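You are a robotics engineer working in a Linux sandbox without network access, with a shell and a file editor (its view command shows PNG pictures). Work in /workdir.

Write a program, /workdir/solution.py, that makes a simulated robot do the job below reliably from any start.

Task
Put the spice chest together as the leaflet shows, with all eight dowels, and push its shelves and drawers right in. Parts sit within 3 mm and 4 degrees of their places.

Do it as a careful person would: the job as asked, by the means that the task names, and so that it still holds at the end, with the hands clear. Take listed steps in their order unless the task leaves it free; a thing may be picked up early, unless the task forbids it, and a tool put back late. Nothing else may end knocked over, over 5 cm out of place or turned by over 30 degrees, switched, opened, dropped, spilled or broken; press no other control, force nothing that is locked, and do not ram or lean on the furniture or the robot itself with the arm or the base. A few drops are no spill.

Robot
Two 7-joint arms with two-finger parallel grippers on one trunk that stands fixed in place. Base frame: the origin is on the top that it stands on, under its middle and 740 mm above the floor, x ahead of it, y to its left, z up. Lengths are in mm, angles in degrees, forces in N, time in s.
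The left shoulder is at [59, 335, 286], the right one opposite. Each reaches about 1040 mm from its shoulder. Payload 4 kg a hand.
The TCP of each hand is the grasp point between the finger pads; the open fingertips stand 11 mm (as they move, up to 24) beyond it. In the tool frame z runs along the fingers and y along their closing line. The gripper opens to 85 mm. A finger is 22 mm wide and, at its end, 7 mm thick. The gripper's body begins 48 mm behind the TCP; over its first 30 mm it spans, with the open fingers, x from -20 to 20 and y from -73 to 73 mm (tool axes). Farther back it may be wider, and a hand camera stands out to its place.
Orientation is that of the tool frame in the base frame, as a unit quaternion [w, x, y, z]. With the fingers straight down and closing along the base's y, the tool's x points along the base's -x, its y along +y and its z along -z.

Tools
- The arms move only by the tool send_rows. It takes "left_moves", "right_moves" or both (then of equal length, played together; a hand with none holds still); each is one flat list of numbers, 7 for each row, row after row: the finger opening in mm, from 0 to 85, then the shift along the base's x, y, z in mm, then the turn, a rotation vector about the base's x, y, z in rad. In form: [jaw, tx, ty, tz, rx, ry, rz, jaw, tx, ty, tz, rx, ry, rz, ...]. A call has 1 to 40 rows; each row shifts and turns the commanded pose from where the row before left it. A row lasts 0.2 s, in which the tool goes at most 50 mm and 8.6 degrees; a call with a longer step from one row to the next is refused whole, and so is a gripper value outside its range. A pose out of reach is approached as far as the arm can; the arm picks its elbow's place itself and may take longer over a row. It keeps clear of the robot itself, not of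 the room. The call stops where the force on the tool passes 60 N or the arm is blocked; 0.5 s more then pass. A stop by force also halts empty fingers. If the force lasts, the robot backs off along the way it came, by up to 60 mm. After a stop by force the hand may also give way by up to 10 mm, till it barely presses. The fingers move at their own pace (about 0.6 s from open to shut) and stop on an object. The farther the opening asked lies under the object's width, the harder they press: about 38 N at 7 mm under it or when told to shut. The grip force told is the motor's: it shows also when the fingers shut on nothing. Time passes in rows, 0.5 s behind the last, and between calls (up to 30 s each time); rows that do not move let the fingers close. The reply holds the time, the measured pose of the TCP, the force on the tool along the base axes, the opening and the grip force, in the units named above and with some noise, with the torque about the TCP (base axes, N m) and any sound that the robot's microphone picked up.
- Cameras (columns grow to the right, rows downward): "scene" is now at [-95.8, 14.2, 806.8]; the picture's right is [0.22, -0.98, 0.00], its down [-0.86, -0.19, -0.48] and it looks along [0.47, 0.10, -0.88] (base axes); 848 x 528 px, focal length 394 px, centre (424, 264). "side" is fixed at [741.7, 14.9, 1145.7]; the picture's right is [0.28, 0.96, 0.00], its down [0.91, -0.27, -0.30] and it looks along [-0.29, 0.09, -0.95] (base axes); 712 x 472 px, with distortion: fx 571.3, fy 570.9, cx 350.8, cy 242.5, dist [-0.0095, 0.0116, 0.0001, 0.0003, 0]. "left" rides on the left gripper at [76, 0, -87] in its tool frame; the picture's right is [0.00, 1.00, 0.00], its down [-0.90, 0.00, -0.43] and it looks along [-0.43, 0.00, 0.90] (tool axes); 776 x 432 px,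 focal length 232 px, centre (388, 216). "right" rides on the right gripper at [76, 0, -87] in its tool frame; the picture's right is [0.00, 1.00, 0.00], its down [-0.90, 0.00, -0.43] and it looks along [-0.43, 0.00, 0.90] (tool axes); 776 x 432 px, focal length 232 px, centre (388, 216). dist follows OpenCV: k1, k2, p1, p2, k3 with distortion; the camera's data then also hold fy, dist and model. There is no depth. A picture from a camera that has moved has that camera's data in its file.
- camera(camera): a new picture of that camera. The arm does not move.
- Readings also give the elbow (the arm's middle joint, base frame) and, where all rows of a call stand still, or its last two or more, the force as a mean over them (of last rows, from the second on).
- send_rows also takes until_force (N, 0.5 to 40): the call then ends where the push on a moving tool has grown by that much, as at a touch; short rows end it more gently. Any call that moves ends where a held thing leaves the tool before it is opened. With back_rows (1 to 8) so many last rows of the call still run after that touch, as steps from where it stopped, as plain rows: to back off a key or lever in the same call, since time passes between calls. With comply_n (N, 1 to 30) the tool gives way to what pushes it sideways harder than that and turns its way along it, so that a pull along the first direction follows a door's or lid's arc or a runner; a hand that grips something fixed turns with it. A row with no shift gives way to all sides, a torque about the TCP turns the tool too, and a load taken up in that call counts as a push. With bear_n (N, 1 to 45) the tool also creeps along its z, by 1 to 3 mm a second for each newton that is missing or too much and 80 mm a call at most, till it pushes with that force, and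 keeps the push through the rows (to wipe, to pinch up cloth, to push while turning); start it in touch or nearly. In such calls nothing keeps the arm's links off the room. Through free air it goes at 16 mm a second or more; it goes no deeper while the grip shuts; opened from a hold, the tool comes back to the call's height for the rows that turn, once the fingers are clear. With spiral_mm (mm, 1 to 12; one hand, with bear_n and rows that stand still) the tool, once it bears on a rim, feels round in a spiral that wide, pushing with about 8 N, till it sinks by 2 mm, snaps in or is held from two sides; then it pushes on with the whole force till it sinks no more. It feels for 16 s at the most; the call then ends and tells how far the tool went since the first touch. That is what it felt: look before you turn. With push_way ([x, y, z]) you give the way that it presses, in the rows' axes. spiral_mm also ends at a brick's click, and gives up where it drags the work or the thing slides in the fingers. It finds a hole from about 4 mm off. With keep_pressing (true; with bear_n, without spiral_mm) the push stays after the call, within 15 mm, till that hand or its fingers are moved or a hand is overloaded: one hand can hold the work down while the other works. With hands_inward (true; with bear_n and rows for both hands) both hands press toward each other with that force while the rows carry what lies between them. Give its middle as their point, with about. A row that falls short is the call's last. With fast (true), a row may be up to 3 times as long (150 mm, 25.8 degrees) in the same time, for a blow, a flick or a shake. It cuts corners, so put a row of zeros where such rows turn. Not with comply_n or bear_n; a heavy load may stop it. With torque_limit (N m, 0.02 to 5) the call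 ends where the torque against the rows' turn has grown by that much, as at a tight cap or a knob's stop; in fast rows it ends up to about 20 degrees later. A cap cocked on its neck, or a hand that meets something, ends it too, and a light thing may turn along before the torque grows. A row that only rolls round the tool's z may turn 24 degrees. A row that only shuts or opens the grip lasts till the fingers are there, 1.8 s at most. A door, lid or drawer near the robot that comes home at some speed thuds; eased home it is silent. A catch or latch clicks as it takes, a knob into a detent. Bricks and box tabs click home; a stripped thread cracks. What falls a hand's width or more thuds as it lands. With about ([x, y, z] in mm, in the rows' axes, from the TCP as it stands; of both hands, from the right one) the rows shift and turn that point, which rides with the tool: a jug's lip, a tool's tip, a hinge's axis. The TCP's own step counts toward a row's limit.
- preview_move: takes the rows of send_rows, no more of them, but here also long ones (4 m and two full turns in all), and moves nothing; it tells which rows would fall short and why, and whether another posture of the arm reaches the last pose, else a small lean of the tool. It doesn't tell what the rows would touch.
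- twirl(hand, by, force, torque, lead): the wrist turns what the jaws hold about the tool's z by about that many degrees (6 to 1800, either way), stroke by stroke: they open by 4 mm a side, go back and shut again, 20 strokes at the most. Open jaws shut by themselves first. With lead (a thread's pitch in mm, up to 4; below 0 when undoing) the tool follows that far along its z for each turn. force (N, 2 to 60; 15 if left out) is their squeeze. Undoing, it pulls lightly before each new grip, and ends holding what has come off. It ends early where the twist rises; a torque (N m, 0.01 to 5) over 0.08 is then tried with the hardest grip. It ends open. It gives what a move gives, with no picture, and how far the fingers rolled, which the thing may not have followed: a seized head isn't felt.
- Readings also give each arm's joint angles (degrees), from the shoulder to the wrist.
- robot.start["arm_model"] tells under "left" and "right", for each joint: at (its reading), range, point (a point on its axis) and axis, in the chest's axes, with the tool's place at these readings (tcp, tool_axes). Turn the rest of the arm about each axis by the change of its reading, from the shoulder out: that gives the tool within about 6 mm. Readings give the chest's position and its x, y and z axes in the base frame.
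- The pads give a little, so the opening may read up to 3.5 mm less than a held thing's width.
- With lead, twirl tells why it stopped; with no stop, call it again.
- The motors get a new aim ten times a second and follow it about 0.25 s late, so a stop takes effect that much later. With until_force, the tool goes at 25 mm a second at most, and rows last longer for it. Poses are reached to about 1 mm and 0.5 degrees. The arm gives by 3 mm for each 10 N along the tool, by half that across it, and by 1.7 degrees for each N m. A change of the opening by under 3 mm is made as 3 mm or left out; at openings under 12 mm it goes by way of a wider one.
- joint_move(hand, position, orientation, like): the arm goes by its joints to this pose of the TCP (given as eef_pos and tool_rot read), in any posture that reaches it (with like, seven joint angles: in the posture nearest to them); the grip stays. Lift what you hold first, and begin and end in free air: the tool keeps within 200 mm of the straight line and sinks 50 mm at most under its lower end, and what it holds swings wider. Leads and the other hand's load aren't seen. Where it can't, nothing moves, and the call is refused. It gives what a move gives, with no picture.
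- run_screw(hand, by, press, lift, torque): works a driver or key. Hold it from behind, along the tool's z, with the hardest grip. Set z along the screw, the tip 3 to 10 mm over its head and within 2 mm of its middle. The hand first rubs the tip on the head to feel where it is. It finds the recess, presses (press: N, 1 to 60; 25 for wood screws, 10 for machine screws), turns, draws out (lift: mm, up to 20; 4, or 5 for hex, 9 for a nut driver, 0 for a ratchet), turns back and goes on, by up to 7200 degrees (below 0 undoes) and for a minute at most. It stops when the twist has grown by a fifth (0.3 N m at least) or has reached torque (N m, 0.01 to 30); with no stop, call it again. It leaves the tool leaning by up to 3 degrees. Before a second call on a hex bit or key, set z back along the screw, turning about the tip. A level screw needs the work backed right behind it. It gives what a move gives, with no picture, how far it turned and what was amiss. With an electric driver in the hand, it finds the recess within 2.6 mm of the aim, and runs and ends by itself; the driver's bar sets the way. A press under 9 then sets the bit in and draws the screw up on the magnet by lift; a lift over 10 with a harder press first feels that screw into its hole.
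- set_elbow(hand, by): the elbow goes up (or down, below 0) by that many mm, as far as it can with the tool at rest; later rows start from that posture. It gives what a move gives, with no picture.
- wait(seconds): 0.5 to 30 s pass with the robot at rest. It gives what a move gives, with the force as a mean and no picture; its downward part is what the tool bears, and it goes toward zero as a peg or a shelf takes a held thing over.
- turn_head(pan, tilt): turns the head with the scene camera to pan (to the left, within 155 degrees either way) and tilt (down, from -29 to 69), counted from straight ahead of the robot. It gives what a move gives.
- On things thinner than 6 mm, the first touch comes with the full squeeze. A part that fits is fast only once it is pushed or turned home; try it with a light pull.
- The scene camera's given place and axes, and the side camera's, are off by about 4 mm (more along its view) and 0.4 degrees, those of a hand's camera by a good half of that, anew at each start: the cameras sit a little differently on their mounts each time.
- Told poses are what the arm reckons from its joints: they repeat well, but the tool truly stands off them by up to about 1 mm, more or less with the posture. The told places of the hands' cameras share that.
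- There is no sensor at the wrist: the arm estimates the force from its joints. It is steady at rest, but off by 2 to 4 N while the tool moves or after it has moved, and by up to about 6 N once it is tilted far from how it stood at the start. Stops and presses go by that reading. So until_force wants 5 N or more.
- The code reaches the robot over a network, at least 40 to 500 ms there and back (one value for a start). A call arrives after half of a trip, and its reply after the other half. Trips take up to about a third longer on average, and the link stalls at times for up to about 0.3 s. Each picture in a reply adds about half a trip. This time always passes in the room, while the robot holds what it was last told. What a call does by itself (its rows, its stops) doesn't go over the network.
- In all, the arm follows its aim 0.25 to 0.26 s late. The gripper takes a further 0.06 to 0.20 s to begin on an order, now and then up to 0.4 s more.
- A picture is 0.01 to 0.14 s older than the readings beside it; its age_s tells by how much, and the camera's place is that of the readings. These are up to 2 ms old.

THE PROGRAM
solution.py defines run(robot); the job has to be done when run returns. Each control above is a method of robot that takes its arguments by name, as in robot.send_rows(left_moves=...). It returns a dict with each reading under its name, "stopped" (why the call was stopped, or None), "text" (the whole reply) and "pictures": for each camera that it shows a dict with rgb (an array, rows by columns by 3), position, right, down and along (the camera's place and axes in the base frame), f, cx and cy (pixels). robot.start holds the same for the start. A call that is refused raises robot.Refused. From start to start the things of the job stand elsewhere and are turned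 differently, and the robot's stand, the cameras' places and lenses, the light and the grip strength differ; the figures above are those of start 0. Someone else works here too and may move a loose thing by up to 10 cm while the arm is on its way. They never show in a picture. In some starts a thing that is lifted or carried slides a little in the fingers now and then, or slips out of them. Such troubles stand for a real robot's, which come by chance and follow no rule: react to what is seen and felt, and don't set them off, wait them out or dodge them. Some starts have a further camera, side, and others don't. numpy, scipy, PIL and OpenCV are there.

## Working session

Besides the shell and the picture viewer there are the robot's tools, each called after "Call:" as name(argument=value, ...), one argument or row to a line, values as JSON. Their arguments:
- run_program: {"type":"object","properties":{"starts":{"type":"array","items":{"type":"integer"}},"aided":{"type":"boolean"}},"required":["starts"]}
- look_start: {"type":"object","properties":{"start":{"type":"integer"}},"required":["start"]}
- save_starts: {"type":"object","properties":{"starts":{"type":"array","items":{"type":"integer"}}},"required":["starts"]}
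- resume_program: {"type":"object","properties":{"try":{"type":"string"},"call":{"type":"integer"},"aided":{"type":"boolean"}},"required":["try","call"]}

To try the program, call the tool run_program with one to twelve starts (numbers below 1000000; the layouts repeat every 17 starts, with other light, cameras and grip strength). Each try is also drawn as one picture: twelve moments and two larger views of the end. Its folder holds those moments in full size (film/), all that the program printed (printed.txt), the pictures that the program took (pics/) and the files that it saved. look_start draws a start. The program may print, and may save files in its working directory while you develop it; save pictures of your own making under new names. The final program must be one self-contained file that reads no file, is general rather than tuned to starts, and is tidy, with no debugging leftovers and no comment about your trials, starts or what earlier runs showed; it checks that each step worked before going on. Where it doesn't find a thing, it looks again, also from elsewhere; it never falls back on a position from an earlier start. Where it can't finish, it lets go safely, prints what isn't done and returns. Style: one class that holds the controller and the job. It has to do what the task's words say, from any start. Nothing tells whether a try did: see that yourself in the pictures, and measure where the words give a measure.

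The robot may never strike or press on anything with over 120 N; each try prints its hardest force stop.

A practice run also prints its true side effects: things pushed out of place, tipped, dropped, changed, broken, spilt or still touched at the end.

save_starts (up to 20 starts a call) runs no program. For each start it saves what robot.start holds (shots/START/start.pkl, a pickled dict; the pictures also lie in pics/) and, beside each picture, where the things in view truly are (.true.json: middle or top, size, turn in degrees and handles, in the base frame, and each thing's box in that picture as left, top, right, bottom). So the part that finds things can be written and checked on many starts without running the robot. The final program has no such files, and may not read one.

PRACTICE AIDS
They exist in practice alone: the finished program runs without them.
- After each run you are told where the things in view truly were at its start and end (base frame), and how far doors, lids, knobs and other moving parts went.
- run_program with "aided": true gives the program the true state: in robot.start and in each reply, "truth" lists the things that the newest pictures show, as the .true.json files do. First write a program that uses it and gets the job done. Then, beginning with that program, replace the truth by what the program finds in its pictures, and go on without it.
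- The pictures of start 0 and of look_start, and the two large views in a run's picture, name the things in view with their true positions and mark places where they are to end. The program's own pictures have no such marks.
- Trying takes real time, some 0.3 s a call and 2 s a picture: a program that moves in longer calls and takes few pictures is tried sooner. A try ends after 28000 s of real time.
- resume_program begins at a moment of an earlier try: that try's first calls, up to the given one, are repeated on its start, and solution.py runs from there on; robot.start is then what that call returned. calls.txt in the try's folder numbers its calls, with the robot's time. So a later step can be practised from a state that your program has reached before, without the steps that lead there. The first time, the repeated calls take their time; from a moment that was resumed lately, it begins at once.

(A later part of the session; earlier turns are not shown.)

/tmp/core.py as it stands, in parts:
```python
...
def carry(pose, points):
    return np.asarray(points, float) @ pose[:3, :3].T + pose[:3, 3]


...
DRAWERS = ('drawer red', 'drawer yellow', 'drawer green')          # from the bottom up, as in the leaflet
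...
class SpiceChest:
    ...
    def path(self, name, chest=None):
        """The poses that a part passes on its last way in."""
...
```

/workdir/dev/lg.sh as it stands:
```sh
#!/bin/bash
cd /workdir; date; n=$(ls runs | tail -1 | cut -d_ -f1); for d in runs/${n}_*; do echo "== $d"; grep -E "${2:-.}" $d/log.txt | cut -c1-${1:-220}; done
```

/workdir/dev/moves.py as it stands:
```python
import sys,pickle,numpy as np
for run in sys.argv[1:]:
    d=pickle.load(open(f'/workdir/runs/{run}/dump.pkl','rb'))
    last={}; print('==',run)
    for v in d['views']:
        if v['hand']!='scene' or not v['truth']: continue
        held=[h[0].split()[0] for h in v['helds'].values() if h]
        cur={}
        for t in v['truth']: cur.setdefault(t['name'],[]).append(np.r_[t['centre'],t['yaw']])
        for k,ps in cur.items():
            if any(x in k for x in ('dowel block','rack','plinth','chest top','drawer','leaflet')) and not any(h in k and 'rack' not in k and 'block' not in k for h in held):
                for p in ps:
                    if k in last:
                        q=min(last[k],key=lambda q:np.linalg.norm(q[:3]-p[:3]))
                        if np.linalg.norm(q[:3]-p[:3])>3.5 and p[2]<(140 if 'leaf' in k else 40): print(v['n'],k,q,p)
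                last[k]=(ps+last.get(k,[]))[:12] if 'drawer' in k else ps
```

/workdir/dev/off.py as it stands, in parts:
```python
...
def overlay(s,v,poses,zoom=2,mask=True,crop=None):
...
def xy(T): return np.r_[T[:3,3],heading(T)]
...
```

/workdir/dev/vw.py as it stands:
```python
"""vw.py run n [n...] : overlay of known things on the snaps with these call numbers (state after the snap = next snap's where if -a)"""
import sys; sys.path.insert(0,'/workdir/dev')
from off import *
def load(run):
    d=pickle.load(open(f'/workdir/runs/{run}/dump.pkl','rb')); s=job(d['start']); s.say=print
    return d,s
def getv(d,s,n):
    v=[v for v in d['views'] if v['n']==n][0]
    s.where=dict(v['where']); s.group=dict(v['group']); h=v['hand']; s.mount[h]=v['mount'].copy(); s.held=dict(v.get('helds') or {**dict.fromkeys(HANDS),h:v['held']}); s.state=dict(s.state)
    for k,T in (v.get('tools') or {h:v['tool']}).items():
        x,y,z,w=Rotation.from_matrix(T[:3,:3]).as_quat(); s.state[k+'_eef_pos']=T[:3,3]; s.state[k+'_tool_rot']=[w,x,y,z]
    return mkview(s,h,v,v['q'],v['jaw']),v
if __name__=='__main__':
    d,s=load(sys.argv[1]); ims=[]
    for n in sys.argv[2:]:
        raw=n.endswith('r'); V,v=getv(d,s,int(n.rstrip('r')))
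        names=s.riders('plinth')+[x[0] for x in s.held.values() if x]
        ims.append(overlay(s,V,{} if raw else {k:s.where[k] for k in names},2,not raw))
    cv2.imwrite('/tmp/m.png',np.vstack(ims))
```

Call:
run_program(
  starts=[51,53,54,57,58,62],
  aided=true,
)

```text
start 51: the program ran to its end; ended at 914 s after 727 calls; force stops 0; side effects: none; picture: runs/024_start51/film.png
truly, at the start (base frame, mm): chest plinth middle [436.0, 34.0, 13.0], turned 133.0 degrees; chest side middle [113.0, 129.0, 82.0], turned 21.0 degrees; chest side middle [180.0, 154.0, 82.0], turned -159.0 degrees; chest back middle [65.0, -83.0, 82.0], turned 41.0 degrees; chest shelf middle [143.0, -174.0, 62.0], turned 41.0 degrees; chest shelf middle [105.0, -130.0, 62.0], turned 41.0 degrees; fluted dowel middle [268.0, -116.0, 26.0], turned 55.0 degrees; fluted dowel middle [289.0, -87.0, 26.0], turned 55.0 degrees; fluted dowel middle [309.0, -58.0, 26.0], turned 55.0 degrees; fluted dowel middle [330.0, -28.0, 26.0], turned 55.0 degrees; fluted dowel middle [232.0, -91.0, 26.0], turned 55.0 degrees; fluted dowel middle [253.0, -61.0, 26.0], turned 55.0 degrees; fluted dowel middle [274.0, -32.0, 26.0], turned 55.0 degrees; fluted dowel middle [294.0, -3.0, 26.0], turned 55.0 degrees; chest top middle [625.0, 491.0, 27.0], turned -135.0 degrees; spice drawer middle [707.0, 328.0, 21.0], turned 95.0 degrees
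truly, at the end (base frame, mm): chest plinth middle [402.0, 103.0, 13.0], turned 26.0 degrees; chest side middle [339.0, 73.0, 100.0], turned 26.0 degrees; chest side middle [465.0, 135.0, 100.0], turned -154.0 degrees; chest back middle [379.0, 150.0, 100.0], turned 26.0 degrees; chest shelf middle [404.0, 99.0, 74.0], turned -154.0 degrees; chest shelf middle [404.0, 99.0, 126.0], turned -154.0 degrees; fluted dowel middle [355.0, 40.0, 28.0], turned -7.0 degrees; fluted dowel middle [328.0, 96.0, 28.0], turned -21.0 degrees; fluted dowel middle [481.0, 102.0, 28.0], turned -57.0 degrees; fluted dowel middle [453.0, 158.0, 28.0], turned -47.0 degrees; fluted dowel middle [355.0, 40.0, 170.0], turned 86.0 degrees; fluted dowel middle [328.0, 96.0, 169.0], turned 101.0 degrees; fluted dowel middle [481.0, 103.0, 169.0], turned 116.0 degrees; fluted dowel middle [453.0, 158.0, 169.0], turned 116.0 degrees; chest top middle [402.0, 103.0, 201.0], turned 26.0 degrees; spice drawer middle [408.0, 91.0, 47.0], turned 27.0 degrees
ALL DONE

start 53: the program ran to its end; ended at 1008 s after 718 calls; force stops 0; side effects: none; picture: runs/024_start53/film.png
truly, at the start (base frame, mm): chest plinth middle [426.0, 67.0, 13.0], turned -129.0 degrees; chest side middle [148.0, 29.0, 82.0], turned 46.0 degrees; chest side middle [199.0, 81.0, 82.0], turned -134.0 degrees; chest back middle [99.0, -102.0, 82.0], turned 26.0 degrees; chest shelf middle [151.0, -210.0, 62.0], turned 26.0 degrees; chest shelf middle [126.0, -158.0, 62.0], turned 26.0 degrees; fluted dowel middle [428.0, -159.0, 26.0], turned 47.0 degrees; fluted dowel middle [453.0, -133.0, 26.0], turned 47.0 degrees; fluted dowel middle [477.0, -106.0, 26.0], turned 47.0 degrees; fluted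 dowel middle [502.0, -80.0, 26.0], turned 47.0 degrees; fluted dowel middle [396.0, -129.0, 26.0], turned 47.0 degrees; fluted dowel middle [420.0, -103.0, 26.0], turned 47.0 degrees; fluted dowel middle [445.0, -76.0, 26.0], turned 47.0 degrees; fluted dowel middle [469.0, -50.0, 26.0], turned 47.0 degrees; chest top middle [699.0, 469.0, 27.0], turned -121.0 degrees; spice drawer middle [781.0, 291.0, 21.0], turned 123.0 degrees
truly, at the end (base frame, mm): chest plinth middle [329.0, 173.0, 13.0], turned 69.0 degrees; chest side middle [302.0, 108.0, 100.0], turned 69.0 degrees; chest side middle [353.0, 238.0, 100.0], turned -111.0 degrees; chest back middle [279.0, 191.0, 100.0], turned 69.0 degrees; chest shelf middle [333.0, 171.0, 74.0], turned -111.0 degrees; chest shelf middle [333.0, 171.0, 126.0], turned -111.0 degrees; chest top middle [328.0, 173.0, 201.0], turned 69.0 degrees; spice drawer middle [342.0, 167.0, 47.0], turned 68.0 degrees; spice drawer middle [341.0, 167.0, 99.0], turned 68.0 degrees; spice drawer middle [341.0, 167.0, 151.0], turned 68.0 degrees; spice chest leaflet middle [360.0, 519.0, 133.0], turned 63.0 degrees
ALL DONE

start 54: the program ran to its end; ended at 947 s after 729 calls; force stops 0; side effects: none; picture: runs/024_start54/film.png
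truly, at the start (base frame, mm): chest plinth middle [421.0, 104.0, 13.0], turned -38.0 degrees; chest side middle [241.0, -47.0, 82.0], turned 44.0 degrees; chest side middle [293.0, 3.0, 82.0], turned -136.0 degrees; chest back middle [60.0, -145.0, 82.0], turned 73.0 degrees; chest shelf middle [174.0, -179.0, 62.0], turned 73.0 degrees; chest shelf middle [119.0, -163.0, 62.0], turned 73.0 degrees; fluted dowel middle [306.0, -240.0, 26.0], turned 40.0 degrees; fluted dowel middle [333.0, -217.0, 26.0], turned 40.0 degrees; fluted dowel middle [361.0, -194.0, 26.0], turned 40.0 degrees; fluted dowel middle [388.0, -171.0, 26.0], turned 40.0 degrees; fluted dowel middle [277.0, -207.0, 26.0], turned 40.0 degrees; fluted dowel middle [305.0, -184.0, 26.0], turned 40.0 degrees; fluted dowel middle [333.0, -160.0, 26.0], turned 40.0 degrees; fluted dowel middle [360.0, -137.0, 26.0], turned 40.0 degrees; chest top middle [660.0, 399.0, 27.0], turned 33.0 degrees; spice drawer middle [896.0, 361.0, 21.0], turned 98.0 degrees
truly, at the end (base frame, mm): chest plinth middle [470.0, 28.0, 13.0], turned 5.0 degrees; chest side middle [400.0, 23.0, 100.0], turned 5.0 degrees; chest side middle [540.0, 34.0, 100.0], turned -175.0 degrees; chest back middle [466.0, 80.0, 100.0], turned -175.0 degrees; chest shelf middle [471.0, 23.0, 74.0], turned -175.0 degrees; chest shelf middle [471.0, 23.0, 126.0], turned -175.0 degrees; fluted dowel middle [398.0, 48.0, 28.0], turned 170.0 degrees; fluted dowel middle [403.0, -13.0, 28.0], turned 110.0 degrees; fluted dowel middle [537.0, 60.0, 28.0], turned 109.0 degrees; fluted dowel middle [543.0, -1.0, 28.0], turned 97.0 degrees; fluted dowel middle [543.0, -1.0, 169.0], turned 92.0 degrees; fluted dowel middle [538.0, 60.0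, 169.0], turned 110.0 degrees; fluted dowel middle [398.0, 49.0, 169.0], turned 65.0 degrees; fluted dowel middle [404.0, -13.0, 170.0], turned 35.0 degrees; chest top middle [471.0, 27.0, 201.0], turned 5.0 degrees; spice drawer middle [472.0, 13.0, 47.0], turned 6.0 degrees
ALL DONE

start 57: the program ran to its end; ended at 1327 s after 742 calls; force stops 0; side effects: none; picture: runs/024_start57/film.png
truly, at the start (base frame, mm): chest plinth middle [492.0, -24.0, 13.0], turned -52.0 degrees; chest side middle [267.0, 13.0, 82.0], turned 69.0 degrees; chest side middle [293.0, 80.0, 82.0], turned -111.0 degrees; chest back middle [106.0, -79.0, 82.0], turned 58.0 degrees; chest shelf middle [208.0, -142.0, 62.0], turned 58.0 degrees; chest shelf middle [159.0, -111.0, 62.0], turned 58.0 degrees; fluted dowel middle [380.0, -225.0, 26.0], turned 76.0 degrees; fluted dowel middle [388.0, -190.0, 26.0], turned 76.0 degrees; fluted dowel middle [397.0, -155.0, 26.0], turned 76.0 degrees; fluted dowel middle [405.0, -120.0, 26.0], turned 76.0 degrees; fluted dowel middle [337.0, -215.0, 26.0], turned 76.0 degrees; fluted dowel middle [345.0, -180.0, 26.0], turned 76.0 degrees; fluted dowel middle [354.0, -145.0, 26.0], turned 76.0 degrees; fluted dowel middle [363.0, -110.0, 26.0], turned 76.0 degrees; chest top middle [666.0, 389.0, 27.0], turned 37.0 degrees; spice drawer middle [831.0, 297.0, 21.0], turned 86.0 degrees
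truly, at the end (base frame, mm): chest plinth middle [473.0, 17.0, 13.0], turned -9.0 degrees; chest side middle [404.0, 29.0, 100.0], turned -9.0 degrees; chest side middle [543.0, 7.0, 100.0], turned 171.0 degrees; chest back middle [481.0, 69.0, 100.0], turned 171.0 degrees; chest shelf middle [473.0, 12.0, 74.0], turned -10.0 degrees; chest shelf middle [473.0, 13.0, 126.0], turned -9.0 degrees; fluted dowel middle [399.0, -6.0, 28.0], turned 171.0 degrees; fluted dowel middle [409.0, 55.0, 28.0], turned 126.0 degrees; fluted dowel middle [547.0, 32.0, 28.0], turned 138.0 degrees; fluted dowel middle [409.0, 55.0, 170.0], turned 114.0 degrees; fluted dowel middle [537.0, -29.0, 28.0], turned 124.0 degrees; fluted dowel middle [398.0, -6.0, 169.0], turned 81.0 degrees; fluted dowel middle [537.0, -29.0, 169.0], turned 80.0 degrees; fluted dowel middle [547.0, 32.0, 169.0], turned 80.0 degrees; chest top middle [474.0, 17.0, 201.0], turned -9.0 degrees; spice drawer middle [587.0, 220.0, 42.0], turned 129.0 degrees
GAVE UP the second drawer the drawer red is not where it was

start 58: the program ran to its end; ended at 1177 s after 862 calls; force stops 0; side effects: none; picture: runs/024_start58/film.png
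truly, at the start (base frame, mm): chest plinth middle [496.0, -261.0, 13.0], turned -19.0 degrees; chest side middle [297.0, -328.0, 82.0], turned 114.0 degrees; chest side middle [268.0, -262.0, 82.0], turned -66.0 degrees; chest back middle [248.0, -579.0, 82.0], turned 97.0 degrees; chest shelf middle [367.0, -565.0, 62.0], turned 97.0 degrees; chest shelf middle [309.0, -572.0, 62.0], turned 97.0 degrees; fluted dowel middle [510.0, -528.0, 26.0], turned 71.0 degrees; fluted dowel middle [521.0, -494.0, 26.0], turned 71.0 degrees; fluted dowel middle [533.0, -460.0, 26.0], turned 71.0 degrees; fluted dowel middle [545.0, -426.0, 26.0], turned 71.0 degrees; fluted dowel middle [468.0, -514.0, 26.0], turned 71.0 degrees; fluted dowel middle [480.0, -480.0, 26.0], turned 71.0 degrees; fluted dowel middle [492.0, -446.0, 26.0], turned 71.0 degrees; fluted dowel middle [503.0, -412.0, 26.0], turned 71.0 degrees; chest top middle [413.0, 208.0, 27.0], turned 86.0 degrees; spice drawer middle [595.0, 219.0, 21.0], turned 70.0 degrees
truly, at the end (base frame, mm): chest plinth middle [526.0, -200.0, 13.0], turned 33.0 degrees; chest side middle [467.0, -237.0, 100.0], turned 33.0 degrees; chest side middle [584.0, -161.0, 100.0], turned -147.0 degrees; chest back middle [498.0, -156.0, 100.0], turned -147.0 degrees; chest shelf middle [528.0, -204.0, 74.0], turned 33.0 degrees; chest shelf middle [528.0, -204.0, 126.0], turned 33.0 degrees; fluted dowel middle [452.0, -215.0, 28.0], turned 96.0 degrees; fluted dowel middle [604.0, -192.0, 28.0], turned 155.0 degrees; fluted dowel middle [486.0, -267.0, 169.0], turned 78.0 degrees; fluted dowel middle [604.0, -192.0, 169.0], turned 108.0 degrees; fluted dowel middle [570.0, -140.0, 169.0], turned 137.0 degrees; chest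 top middle [526.0, -200.0, 201.0], turned 33.0 degrees; spice drawer middle [533.0, -212.0, 47.0], turned 32.0 degrees; spice drawer middle [533.0, -212.0, 99.0], turned 32.0 degrees; spice drawer middle [533.0, -212.0, 151.0], turned 32.0 degrees; side rack middle [283.0, -294.0, 15.0], turned 113.0 degrees
ALL DONE

start 62: the program ran to its end; ended at 781 s after 607 calls; force stops 0; side effects: none; picture: runs/024_start62/film.png
truly, at the start (base frame, mm): chest plinth middle [494.0, -247.0, 13.0], turned 71.0 degrees; chest side middle [290.0, -370.0, 82.0], turned 109.0 degrees; chest side middle [267.0, -302.0, 82.0], turned -71.0 degrees; chest back middle [297.0, -545.0, 82.0], turned 102.0 degrees; chest shelf middle [414.0, -521.0, 62.0], turned 102.0 degrees; chest shelf middle [358.0, -533.0, 62.0], turned 102.0 degrees; fluted dowel middle [573.0, -512.0, 26.0], turned 93.0 degrees; fluted dowel middle [571.0, -476.0, 26.0], turned 93.0 degrees; fluted dowel middle [569.0, -440.0, 26.0], turned 93.0 degrees; fluted dowel middle [567.0, -404.0, 26.0], turned 93.0 degrees; fluted dowel middle [529.0, -514.0, 26.0], turned 93.0 degrees; fluted dowel middle [527.0, -478.0, 26.0], turned 93.0 degrees; fluted dowel middle [525.0, -442.0, 26.0], turned 93.0 degrees; fluted dowel middle [523.0, -406.0, 26.0], turned 93.0 degrees; chest top middle [427.0, 157.0, 27.0], turned 98.0 degrees; spice drawer middle [591.0, 110.0, 21.0], turned 96.0 degrees
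truly, at the end (base frame, mm): chest plinth middle [495.0, -230.0, 13.0], turned -14.0 degrees; chest side middle [427.0, -213.0, 100.0], turned -13.0 degrees; chest side middle [563.0, -246.0, 100.0], turned 167.0 degrees; chest back middle [507.0, -179.0, 100.0], turned 166.0 degrees; chest shelf middle [493.0, -236.0, 74.0], turned 167.0 degrees; chest shelf middle [494.0, -235.0, 126.0], turned -14.0 degrees; fluted dowel middle [419.0, -248.0, 28.0], turned -13.0 degrees; fluted dowel middle [433.0, -188.0, 28.0], turned 1.0 degrees; fluted dowel middle [555.0, -281.0, 28.0], turned 20.0 degrees; fluted dowel middle [419.0, -248.0, 170.0], turned 145.0 degrees; fluted dowel middle [569.0, -221.0, 28.0], turned 19.0 degrees; fluted dowel middle [433.0, -188.0, 169.0], turned 162.0 degrees; fluted dowel middle [555.0, -281.0, 169.0], turned 94.0 degrees; fluted dowel middle [514.0, -352.0, 4.0], turned 79.0 degrees; chest top middle [427.0, 157.0, 27.0], turned 98.0 degrees; spice drawer middle [591.0, 110.0, 21.0], turned 96.0 degrees
GAVE UP dowel 2 of the side right no dowel is left that a hand can get at
```

```bash
cd /workdir && dev/lg.sh 200 'MISHAP|STOP|LOST|GAVE|MOVED|REFUSED|tight|Error|out seen|fetch'
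```

```text
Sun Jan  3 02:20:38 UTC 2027
== runs/024_start51
255@338    MOVED drawer yellow [-3.27  3.47  0.    0.    0.    0.19]
356@470    out seen -1.1 felt -2.8
393@521    out seen -0.5 felt -2.0
634@773    out seen 0.7 felt -0.2
635@773    MOVED drawer green [-3.5   4.81  0.    0.    0.   -0.21]
672@833    out seen 3.8 felt -1.7
673@833 fetch drawer red 6.1 [575. 300.] 119.99999999999999
726@910    out seen -1.2 felt -1.9
== runs/024_start53
51@125 MISHAP the right camera does not show the plinth as it should
376@551    out seen -0.4 felt -1.7
415@609    out seen -0.6 felt -1.8
530@733    MOVED top [-7.81 -3.25  0.    0.    0.    0.16]
603@814    MOVED drawer green [-9.81 -1.39  0.    0.    0.    2.89]
635@864    out seen 3.7 felt -2.0
669@930    out seen 3.5 felt -2.1
670@930 fetch drawer red 6.5 [550. 325.] 89.99999999999999
717@1004    out seen 1.0 felt 0.9
== runs/024_start54
162@238    MOVED drawer red [  44.12    4.64    0.     -0.     -0.   -179.49]
243@334    MOVED drawer red [-33.1   -4.58   0.     0.     0.   179.07]
337@460    out seen 0.5 felt -0.8
373@514    out seen 0.2 felt -2.4
633@793    out seen 4.1 felt -1.1
646@814 REFUSED [ 33.5  66.5 -36.7  14.9 -21.5 101.5  11.7] [46.52 70.35  0.42 20.08  7.05 99.33 39.25]
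673@854    out seen 0.2 felt -1.0
674@854 fetch drawer red 12.0 [575. 200.] 150.0
698@896 REFUSED [  7.6  49.    2.   23.7 -13.9 112.2 -71.3] [ 30.95  30.45  15.17  19.5   -4.43  91.42 -19.09]
701@900 REFUSED [ 30.2  30.7  12.2  18.9  -2.1  91.6 -19.9] [ 54.3   66.33   0.69  19.01   5.53 105.31  31.87]
728@942    out seen -0.3 felt -0.6
== runs/024_start57
24@74    MOVED drawer red [ 9.96 -1.78  0.    0.    0.    0.91]
356@656    out seen -0.3 felt -1.0
390@721    out seen -0.5 felt -2.1
609@1047 MISHAP the drawer yellow is not between the fingers
619@1065    MOVED drawer green [-81.72 106.62   0.     0.     0.     9.18]
654@1139    out seen 0.0 felt -1.6
658@1150 MISHAP the drawer yellow is not where it was
685@1195 fetch drawer red 18.0 [575. 225.] 119.99999999999999
701@1245 MISHAP the drawer red is not where it was
711@1264 MISHAP the drawer red is not where it was
721@1284 MISHAP the drawer red is not where it was
731@1303 MISHAP the drawer red is not where it was
741@1322 MISHAP the drawer red is not where it was
741@1322 GAVE UP the second drawer the drawer red is not where it was
== runs/024_start58
40@96 MISHAP the left camera does not show the top as it should
64@144 MISHAP the left camera does not show the top as it should
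88@192 MISHAP the left camera does not show the top as it should
112@240 MISHAP the left camera does not show the top as it should
319@498 LOST joint_move stopped (right hand): the held thing left the tool; the commanded pose is now the measured one [('left', array([370., 418., 380.])), ('right', array([ 325., -313.,  197.]))] []
319@498 MISHAP the side left has slipped out of the fingers
463@669    out seen 0.0 felt -1.8
499@720    out seen -0.9 felt -1.5
677@888 LOST send_rows stopped in row 4 (right hand): the held thing left the tool; the commanded pose is now the measured one [('left', array([369., 418., 380.])), ('right', array([390., 210., 215.])
677@888 MISHAP the top has slipped out of the fingers
766@999    out seen 0.1 felt -1.6
808@1064    out seen -0.8 felt -2.0
809@1064 fetch drawer red 9.5 [425. -25.] -90.00000000000001
861@1169    out seen 0.2 felt -2.5
== runs/024_start62
223@320 REFUSED [ -1.3  14.8  -0.5 119.    7.4  65.1  15.9] [   1.58    5.75    3.11   69.88  -20.68  100.61 -103.25]
400@542    out seen 0.2 felt -1.8
436@592    out seen -0.2 felt -2.5
564@725 LOST joint_move stopped (right hand): the held thing left the tool; the commanded pose is now the measured one [('left', array([369., 418., 381.])), ('right', array([ 544., -359.,  275.]))] ['
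564@725 MISHAP the dowel 7 has slipped out of the fingers
580@745 MISHAP the dowel 7 is not between the fingers
596@762 MISHAP the dowel 7 is not between the fingers
604@769 MISHAP no dowel is left that a hand can get at
605@769 MISHAP no dowel is left that a hand can get at
606@769 MISHAP no dowel is left that a hand can get at
606@769 GAVE UP dowel 2 of the side right no dowel is left that a hand can get at
```

```bash
cd /workdir; awk -F@ '$1>=596 && $1<=712' runs/024_start57/log.txt | grep -v -E 'register|sight plinth|grip q' | cut -c1-230; grep -E "seek \['drawer" runs/024_start57/log.txt | head -3; python3 dev/moves.py 024_start57
```

```text
599@1026       6.2/2 6.2/6 6.3/12 6.3/16 6.3/22 6.3/27 6.4/33 6.4/36 6.4/39 6.2/0 side [-0.3  0.1] [-3.  2.]
599@1026    stands out -0.0638664437137777
600@1027    truth [('plinth', [473, 17, 13], -9, 0, [0.0, 26.0]), ('st top', [473, 17, 202], -9, 1, [174.0, 230.0])]
600@1027 MARK the top
601@1027 take drawer yellow left cost 8.7
603@1036    sight drawer yellow left 0.75 204 [-0.47 -1.29  0.54 -0.2 ]
603@1036    refine drawer yellow 0.81 204 [-0.1   0.4   0.03  0.4   0.23  0.09]
609@1047 MISHAP the drawer yellow is not between the fingers
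609@1047 MARK mishap 609
618@1065    sight drawer yellow right 0.13 571 [ 25.67 -25.83   0.14  -2.92]
618@1065    seek ['drawer yellow'] [1.8  1.23 1.05 0.96]
619@1065    seek ['drawer green'] [0.77 0.89 0.78 1.35]
619@1065    review drawer green 0.79 112 merit 1.35
619@1065    MOVED drawer green [-81.72 106.62   0.     0.     0.     9.18]
619@1065 take drawer green left cost 8.5
623@1077    sight drawer green left 0.80 214 [ 1.23 -1.27  0.53  0.65]
623@1077    refine drawer green 0.80 214 [ 0.07  0.39  0.    0.41 -0.39 -0.08]
631@1094 MARK drawer green brought
632@1094    HELD off drawer green [-436.7 -307.   225.7] yaw 5 tilt 0
641@1114    corners [-61.01   0.46  10.9   59.98  -0.02  10.58] lag [-0.8   0.16 -0.2  -0.   -0.09 -0.02] [-0.7  1.1 -0.9]
642@1117    slid [-1.09  0.42  0.6  -0.   -0.09 -0.02] [-0.3 -0.1 -2.1]
644@1120 push drawer green right cost 2.8 [-0.46  0.8  -0.37] [0.87 0.5  0.  ]
649@1131    refine drawer green 0.64 185 [-1.71 -0.62 -0.66  1.25 -0.33  0.28]
651@1138    pushed [ 0.48 -0.06  0.11 -0.15  0.06 -0.25] [-1.3 -3.4  2.5]
654@1139    refine drawer green 0.95 41 [-0.18 -0.02  0.05 -0.11  0.01  0.12]
654@1139    out seen 0.0 felt -1.6
654@1139    truth [('plinth', [473, 17, 13], -9, 0, [0.0, 26.0]), ('drawer', [831, 297, 21], 86, 0, [0.0, 43.0])]
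654@1139 MARK the first drawer
655@1139    seek ['drawer yellow'] [0.58 0.77 0.58 0.63]
655@1139    review drawer yellow 0.07 258 merit 0.77
655@1139 take drawer yellow left cost 3.0
658@1150    sight drawer yellow left 0.16 215 [ 12.34 -23.22   0.03  -9.57]
658@1150 MISHAP the drawer yellow is not where it was
658@1150 MARK mishap 658
665@1161    sight drawer yellow left 0.12 559 [ 10.97 -22.48  -0.06  -9.66]
665@1161    seek ['drawer yellow'] [0.58 0.82 0.58 0.83]
684@1195    sight drawer yellow left 0.17 1615 [ 10.19 -24.38  -3.73  -9.41]
684@1195    seek ['drawer yellow'] [0.82 0.95 0.7  0.69]
685@1195    seek ['drawer yellow'] [0.96 0.68 0.57 0.73]
685@1195    review drawer yellow 0.31 213 merit 0.96
685@1195 fetch drawer red 18.0 [575. 225.] 119.99999999999999
685@1195 take drawer red left cost 13.6
688@1215    sight drawer red left 0.79 161 [-3.42 -1.45  1.05 -0.71]
688@1215    refine drawer red 0.84 179 [-0.48  0.71 -0.92  0.87  1.    0.04]
696@1232    HELD off drawer red [ 0.3 -0.2 -0.4] yaw 0 tilt 1
699@1239 take drawer red left cost 6.0
701@1245    sight drawer red left 0.30 190 [ -6.56 -10.27  -0.26  -0.64]
701@1245 MISHAP the drawer red is not where it was
701@1245 MARK mishap 701
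708@1258    sight drawer red left 0.47 600 [ 5.46 -6.24  1.54  9.08]
708@1258    seek ['drawer red'] [1.3  0.99 0.98 0.96]
709@1258    seek ['drawer red'] [1.27 1.15 0.94 0.89]
709@1258    review drawer red 0.57 238 merit 1.27
709@1258    seek ['drawer yellow'] [0.5  0.43 0.35 0.28]
709@1258    review drawer yellow 0.06 86 merit 0.50
709@1258 take drawer red left cost 4.4
711@1264    sight drawer red left 0.33 196 [ 2.72 -8.85  0.77 -3.1 ]
711@1264 MISHAP the drawer red is not where it was
711@1264 MARK mishap 711
21@48    seek ['drawer red'] [1.38 0.97 1.1  1.13]
21@48    seek ['drawer yellow'] [1.61 0.94 1.08 0.92]
21@48    seek ['drawer green'] [1.47 1.06 1.04 0.94]
== 024_start57
218 chest plinth [492. -24.  13. -52.] [474.  17.  13.  -9.]
```

View /workdir/runs/024_start57/film.png

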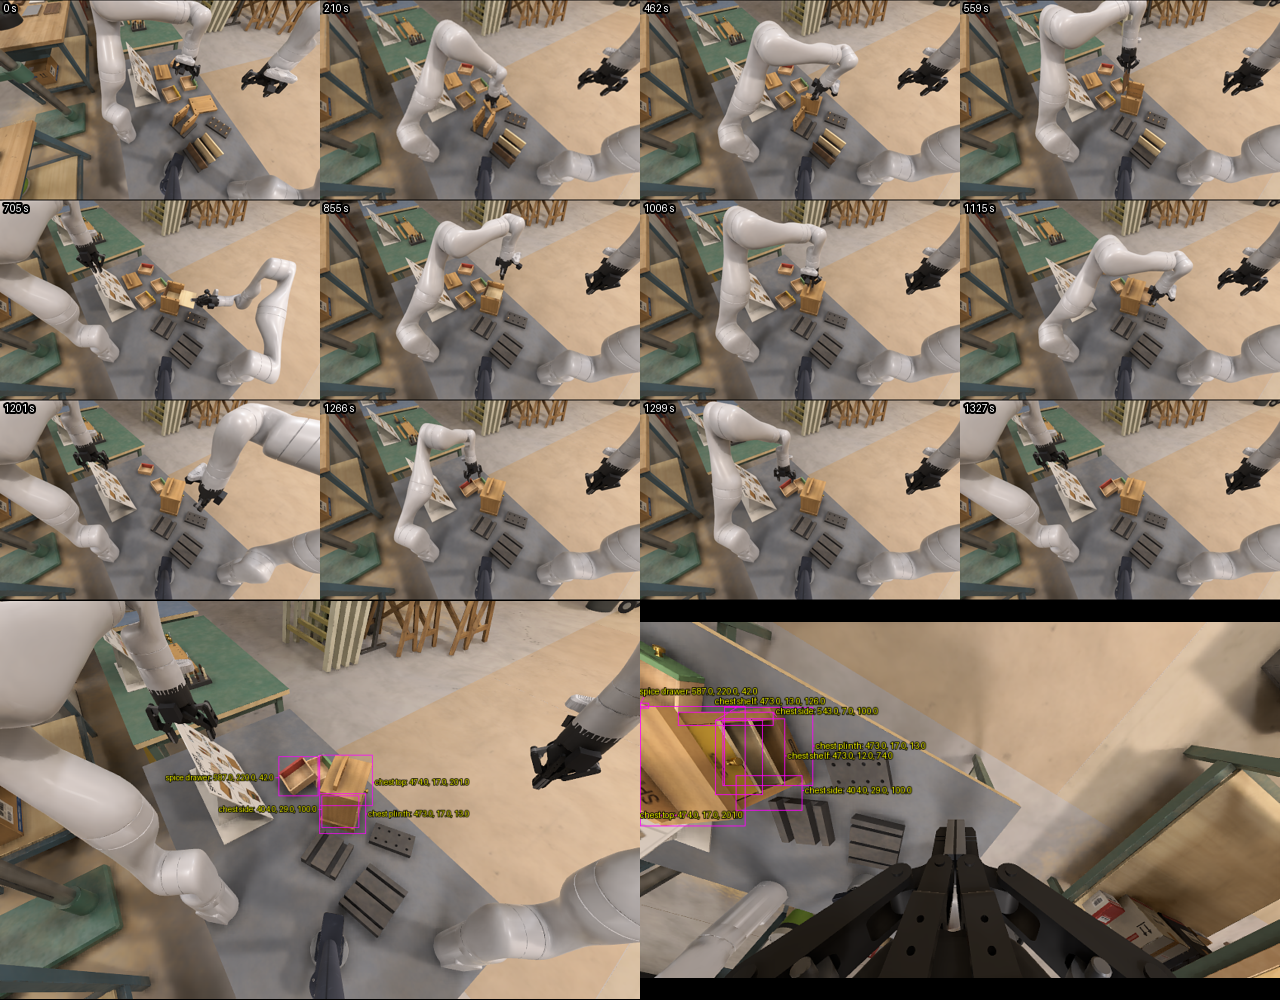

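```bash
cd /workdir && cat > /tmp/t.py <<'E'
import sys; sys.path.insert(0,'/workdir/dev')
from vw import *
d,s=load('024_start57')
for l in d['log']:
    if 602<=l['n']<=610: print(l['n'],l['t'],l['tool'][:3,3].round(1),l['F'],l['op'],l['ok'])
ims=[]
ns=[v['n'] for v in d['views'] if 600<=v['n']<=623]; print(ns)
for n in ns:
    V,v=getv(d,s,n); print(n,v['hand'],{k[7:]:xy(s.where[k]).round() for k in DRAWERS})
    im=overlay(s,V,{k:s.where[k] for k in DRAWERS},1,False); ims.append(cv2.resize(im,(776,440)))
ims=ims[:6]
cv2.imwrite('/tmp/m.png',np.vstack([np.hstack(ims[i:i+2]) for i in (0,2,4)]))
E
python3 /tmp/t.py
```

```text
604 1038.8 [532.7 239.9  80.1] [-2.  -0.6 -1. ] 25.9 True
605 1041.3 [525.8 245.4  42.7] [ 0.5 -1.6 -1. ] 25.9 True
606 1042.5 [525.9 245.3  43. ] [ 0.5 -1.6 -1.1] 25.9 True
607 1044.0 [525.9 245.3  43. ] [ 0.5 -1.5 -1.1] 0.0 True
608 1045.7 [525.9 245.3  42.9] [ 0.5 -1.6 -1.1] 25.9 True
609 1046.9 [533.  239.8  80.5] [-3.   0.5 -0.2] 25.9 True
[601, 603, 610, 613, 618, 619, 623]
601 scene {'red': array([826., 299.,   0.,  86.]), 'yellow': array([470., 220.,   0.,  48.]), 'green': array([640., 138.,   0.,  39.])}
603 left {'red': array([826., 299.,   0.,  86.]), 'yellow': array([470., 220.,   0.,  48.]), 'green': array([640., 138.,   0.,  39.])}
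610 scene {'red': array([826., 299.,   0.,  86.]), 'yellow': array([469., 219.,   0.,  48.]), 'green': array([640., 138.,   0.,  39.])}
613 left {'red': array([826., 299.,   0.,  86.]), 'yellow': array([469., 219.,   0.,  48.]), 'green': array([640., 138.,   0.,  39.])}
618 right {'red': array([826., 299.,   0.,  86.]), 'yellow': array([469., 219.,   0.,  48.]), 'green': array([640., 138.,   0.,  39.])}
619 scene {'red': array([826., 299.,   0.,  86.]), 'yellow': array([558., 244.,   0.,  49.]), 'green': array([640., 138.,   0.,  39.])}
623 left {'red': array([826., 299.,   0.,  86.]), 'yellow': array([558., 244.,   0.,  49.]), 'green': array([558., 244.,   0.,  49.])}
```

View /tmp/m.png

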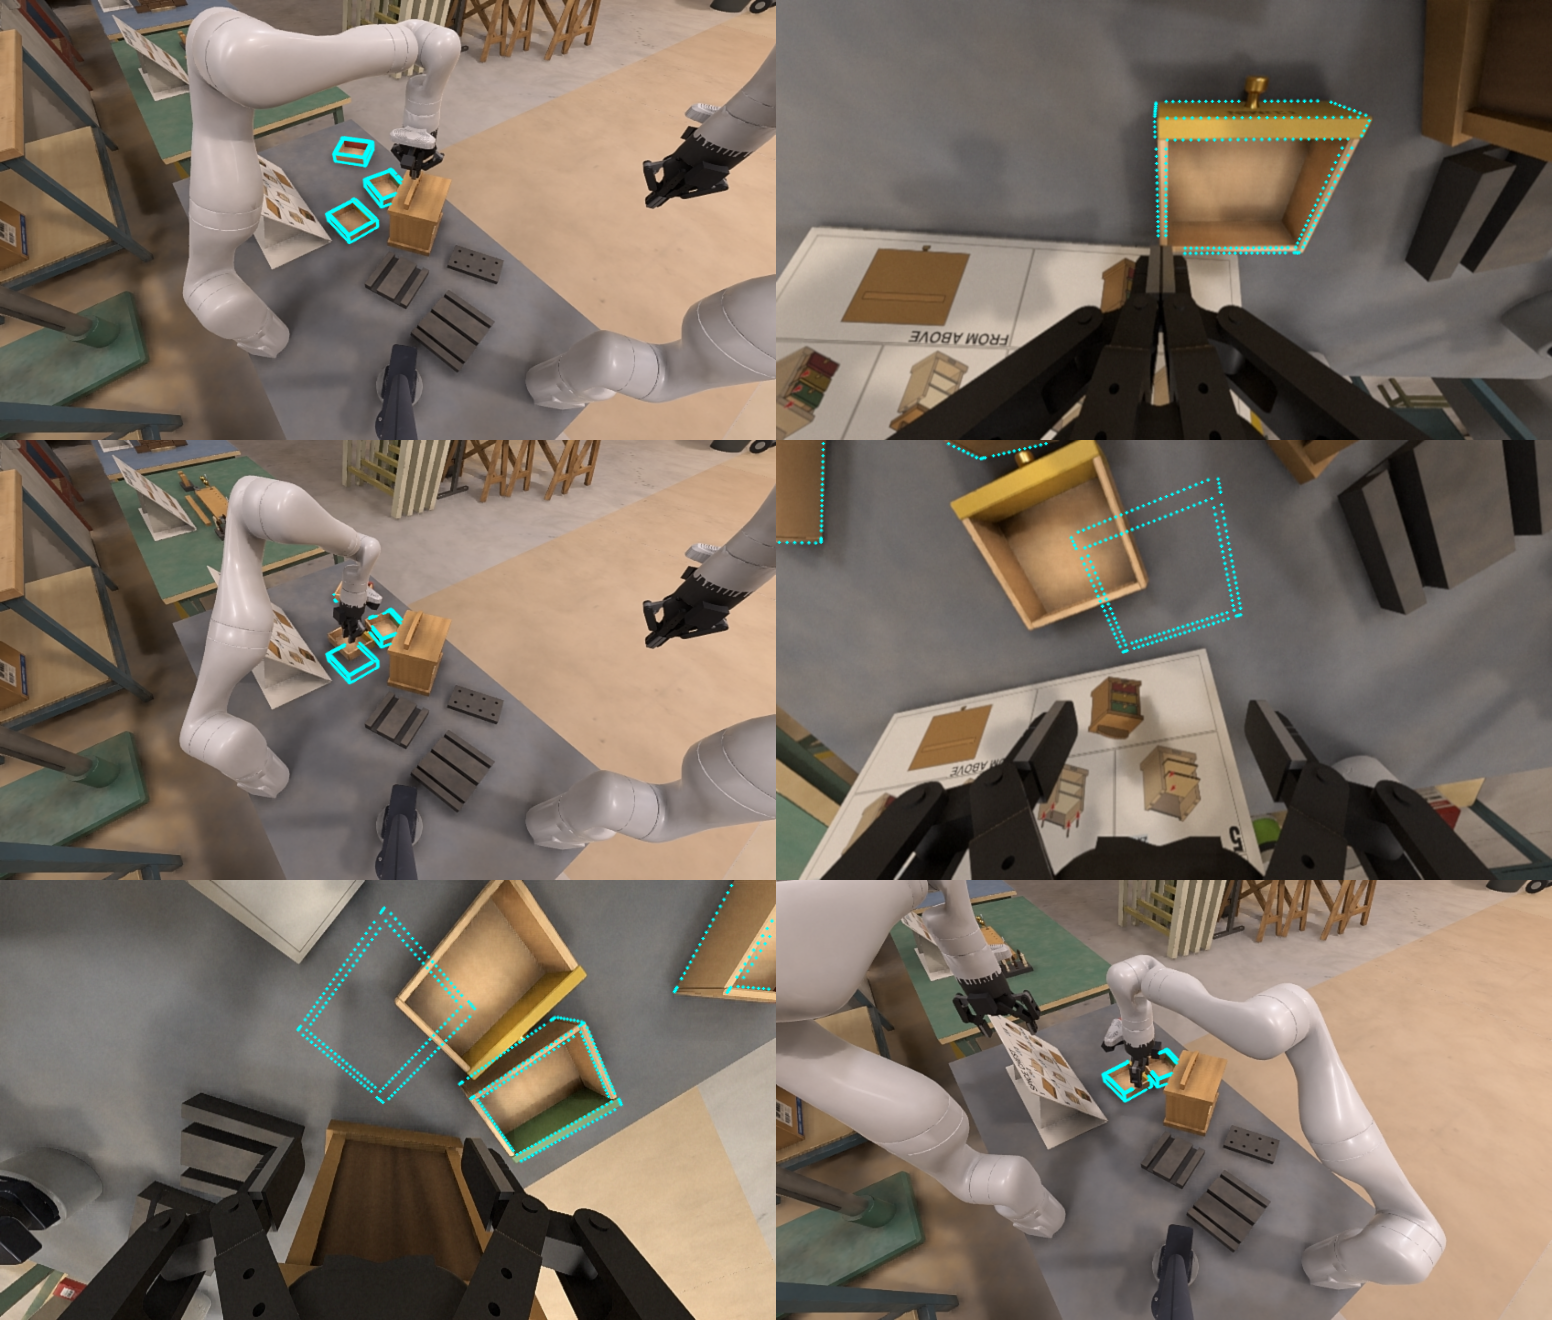

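```bash
cd /workdir && awk -F@ '$1>=552 && $1<=607' runs/024_start62/log.txt | grep -v -E 'register|sight plinth|grip q' | cut -c1-200; grep -E "cal " runs/024_start*/log.txt | cut -c1-150;  cat > /tmp/t.py <<'E'
import sys; sys.path.insert(0,'/workdir/dev')
from vw import *
d,s=load('024_start62')
for l in d['log']:
    if 572<=l['n']<=600: print(l['n'],l['t'],l['tool'][:3,3].round(1),l['F'],l['op'],l['ok'])
ims=[]
ns=[v['n'] for v in d['views'] if 564<=v['n']<=604 and v['hand']!='scene']; print(ns)
for n in ns:
    V,v=getv(d,s,n); print(n,v['hand'],carry(s.where['dowel 7'],(0,0,17.5)),s.where['dowel 7'][:3,2],[(t['centre'],t['yaw']) for t in v['truth'] if 'fluted' in t['name'] and t['centre'][2]<25])
    im=overlay(s,V,{k:s.where[k] for k in ['dowel 7']},1,False); ims.append(cv2.resize(im,(776,440)))
ims=ims[:6]
cv2.imwrite('/tmp/m.png',np.vstack([np.hstack(ims[i:i+2]) for i in (0,2,4)]))
E
python3 /tmp/t.py
```

```text
553@710       4.6/5 4.7/10 6.0/13 9.6/13 12.4/13 16.1/12 17.7/16 17.8/21 17.9/27 17.9/31 18.0/37 18.0/40 17.5/3 side [-0.1  0.2] [-2.  0.]
553@710    stands out -0.802433706577176
554@711 MARK dowel 1 of the side right
555@711 take dowel 7 right cost 8.2
557@714    sight dowel 7 right 0.64 100 [ 0.33  0.54 -0.44 -0.12]
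557@714    refine dowel 7 1.00 20 [ 0.04 -0.11 -0.05  0.03 -0.02  0.  ]
564@725 LOST joint_move stopped (right hand): the held thing left the tool; the commanded pose is now the measured one [('left', array([369., 418., 381.])), ('right', array([ 544., -359.,  275.]))] ['
564@725 MISHAP the dowel 7 has slipped out of the fingers
564@725 MARK mishap 564
571@734    sight block right 0.83 281 [-0.18 -0.13 -0.83  0.03]
571@734    refine dowel 7 0.74 60 [-0.1  -0.53 -0.2   1.39 -0.87 -0.02]
572@734 take dowel 7 right cost 12.1
574@737    sight dowel 7 right 0.58 85 [-0.01  0.18 -0.17  0.14]
574@737    refine dowel 7 0.60 20 [-0.21  0.09 -0.    0.   -0.01 -0.  ]
580@745 MISHAP the dowel 7 is not between the fingers
580@745 MARK mishap 580
587@752    sight block right 0.82 258 [ 0.1   0.01 -1.03 -0.05]
587@752    refine dowel 7 0.71 59 [ 0.42  0.56 -0.12  0.64  0.11 -0.04]
588@752 take dowel 7 right cost 13.5
590@754    sight dowel 7 right 0.58 97 [-0.21 -0.14 -0.24  0.03]
590@754    refine dowel 7 0.53 19 [-0.01 -0.08  0.   -0.   -0.01 -0.  ]
596@762 MISHAP the dowel 7 is not between the fingers
596@762 MARK mishap 596
603@769    sight block right 0.82 259 [ 0.3  -0.05 -1.25 -0.02]
603@769    refine dowel 7 0.69 58 [ 0.46  0.47 -0.11  0.47 -1.03  0.02]
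603@769    seek ['dowel 7'] [1.56 1.31 1.44]
603@769    seek ['dowel 7'] [1.43 1.41 1.42]
603@769    seek ['dowel 7'] [1.3  1.11 0.95]
603@769    seek ['dowel 7'] [1.27 1.02 1.02 1.02]
603@769    seek ['dowel 7'] [1.26 1.01 0.97]
604@769 MISHAP no dowel is left that a hand can get at
604@769 MARK mishap 604
605@769 MISHAP no dowel is left that a hand can get at
605@769 MARK mishap 605
606@769 MISHAP no dowel is left that a hand can get at
606@769 MARK mishap 606
606@769 GAVE UP dowel 2 of the side right no dowel is left that a hand can get at
runs/024_start51/log.txt:37@90 cal left plinth 6 0.99 [ 0.32  2.83  2.18  0.11 -0.09 -0.27]
runs/024_start51/log.txt:51@120 cal right plinth 6 1.00 [-1.97 -2.02  0.28 -0.06 -0.31  0.18]
runs/024_start53/log.txt:37@93 cal left plinth 6 1.00 [ 1.21  1.94 -0.3   0.01  0.25  0.02]
runs/024_start53/log.txt:51@125 cal right plinth 6 0.57 [ 0.26  0.14  0.08 -0.02 -0.   -0.01]
runs/024_start53/log.txt:71@164 cal right plinth 6 0.98 [-3.49  0.43  0.29  0.    0.1  -0.15]
runs/024_start54/log.txt:37@93 cal left plinth 6 0.98 [ 1.72  3.4  -2.28 -0.16  0.    0.02]
runs/024_start54/log.txt:51@123 cal right plinth 6 0.99 [-1.81  0.47 -1.42  0.14  0.35  0.05]
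runs/024_start57/log.txt:37@110 cal left plinth 6 1.00 [ 1.75  0.64  5.75 -0.09  0.02  0.21]
runs/024_start57/log.txt:51@149 cal right plinth 6 0.98 [ 0.49 -0.9  -2.89  0.09  0.28 -0.12]
runs/024_start58/log.txt:40@96 cal left top 6 0.85 [2.49 1.12 1.29 0.27 0.1  0.29]
runs/024_start58/log.txt:64@144 cal left top 6 0.84 [2.51 1.13 1.1  0.25 0.1  0.21]
runs/024_start58/log.txt:88@192 cal left top 6 0.85 [2.38 1.   0.82 0.2  0.15 0.15]
runs/024_start58/log.txt:112@240 cal left top 6 0.81 [2.61 0.53 1.19 0.14 0.07 0.29]
runs/024_start58/log.txt:136@288 cal left top 6 0.86 [2.39 0.98 0.97 0.21 0.17 0.15]
runs/024_start58/log.txt:150@319 cal right plinth 6 0.99 [ 0.31  1.47 -0.94 -0.12  0.06  0.32]
runs/024_start62/log.txt:37@92 cal left top 6 0.86 [-1.47  1.32  2.5   0.1   0.1  -0.01]
runs/024_start62/log.txt:51@124 cal right plinth 6 1.00 [-1.05  1.64  0.26  0.14 -0.1  -0.1 ]
575 738.8 [ 524.9 -407.    83. ] [-1.7 -0.5  0.6] 22.5 True
576 740.9 [ 524.5 -406.7   45.1] [-2.2 -0.1 -0.6] 22.5 True
577 741.7 [ 524.5 -406.7   45.4] [-2.1 -0.2 -0.5] 22.5 True
578 742.9 [ 524.6 -406.7   45.4] [-2.2 -0.1 -0.5] 0.0 True
579 744.1 [ 524.5 -406.7   45.4] [-2.1  0.  -0.6] 22.1 True
580 744.9 [ 524.9 -407.1   84.1] [-0.8 -0.9  1.9] 22.1 True
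583 747.9 [ 478.8 -380.5  172.1] [-1.6 -0.6  2. ] 85.3 True
586 751.5 [ 471.6 -406.2  172.6] [-1.9 -0.5  2.2] 85.3 True
591 755.8 [ 525.4 -406.8   82.8] [-0.8 -2.2  1.3] 22.5 True
592 758.1 [ 523.7 -406.5   44.6] [-1.1 -0.3  2.4] 22.5 True
593 758.9 [ 523.8 -406.5   44.9] [-1.1 -0.5  2.4] 22.5 True
594 760.1 [ 523.8 -406.5   44.9] [-1.  -0.6  2.4] 0.0 True
595 761.3 [ 523.8 -406.5   44.9] [-1.2 -0.5  2.4] 22.1 True
596 762.1 [ 525.2 -406.6   83.2] [-1.5 -0.2  2.2] 22.1 True
599 765.7 [ 478.  -380.1  172.1] [-2.1 -1.5  2. ] 84.8 True
[568, 571, 574, 584, 587, 590, 600, 603]
568 right [ 522.79 -405.84   25.  ] [ 0. -0.  1.] [([514.0, -352.0, 4.0], 79.0)]
571 right [ 522.79 -405.84   25.  ] [ 0. -0.  1.] [([514.0, -352.0, 4.0], 79.0)]
574 right [ 523.56 -406.3    24.41] [ 0.03 -0.01  1.  ] [([514.0, -352.0, 4.0], 79.0)]
584 right [ 523.41 -406.37   25.07] [ 0.03 -0.01  1.  ] [([514.0, -352.0, 4.0], 79.0)]
587 right [ 523.41 -406.37   25.07] [ 0.03 -0.01  1.  ] [([514.0, -352.0, 4.0], 79.0)]
590 right [ 523.16 -405.9    24.1 ] [ 0.04 -0.01  1.  ] [([514.0, -352.0, 4.0], 79.0)]
600 right [ 523.02 -406.05   24.89] [ 0.04 -0.01  1.  ] [([514.0, -352.0, 4.0], 79.0)]
603 right [ 523.02 -406.05   24.89] [ 0.04 -0.01  1.  ] [([514.0, -352.0, 4.0], 79.0)]
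```

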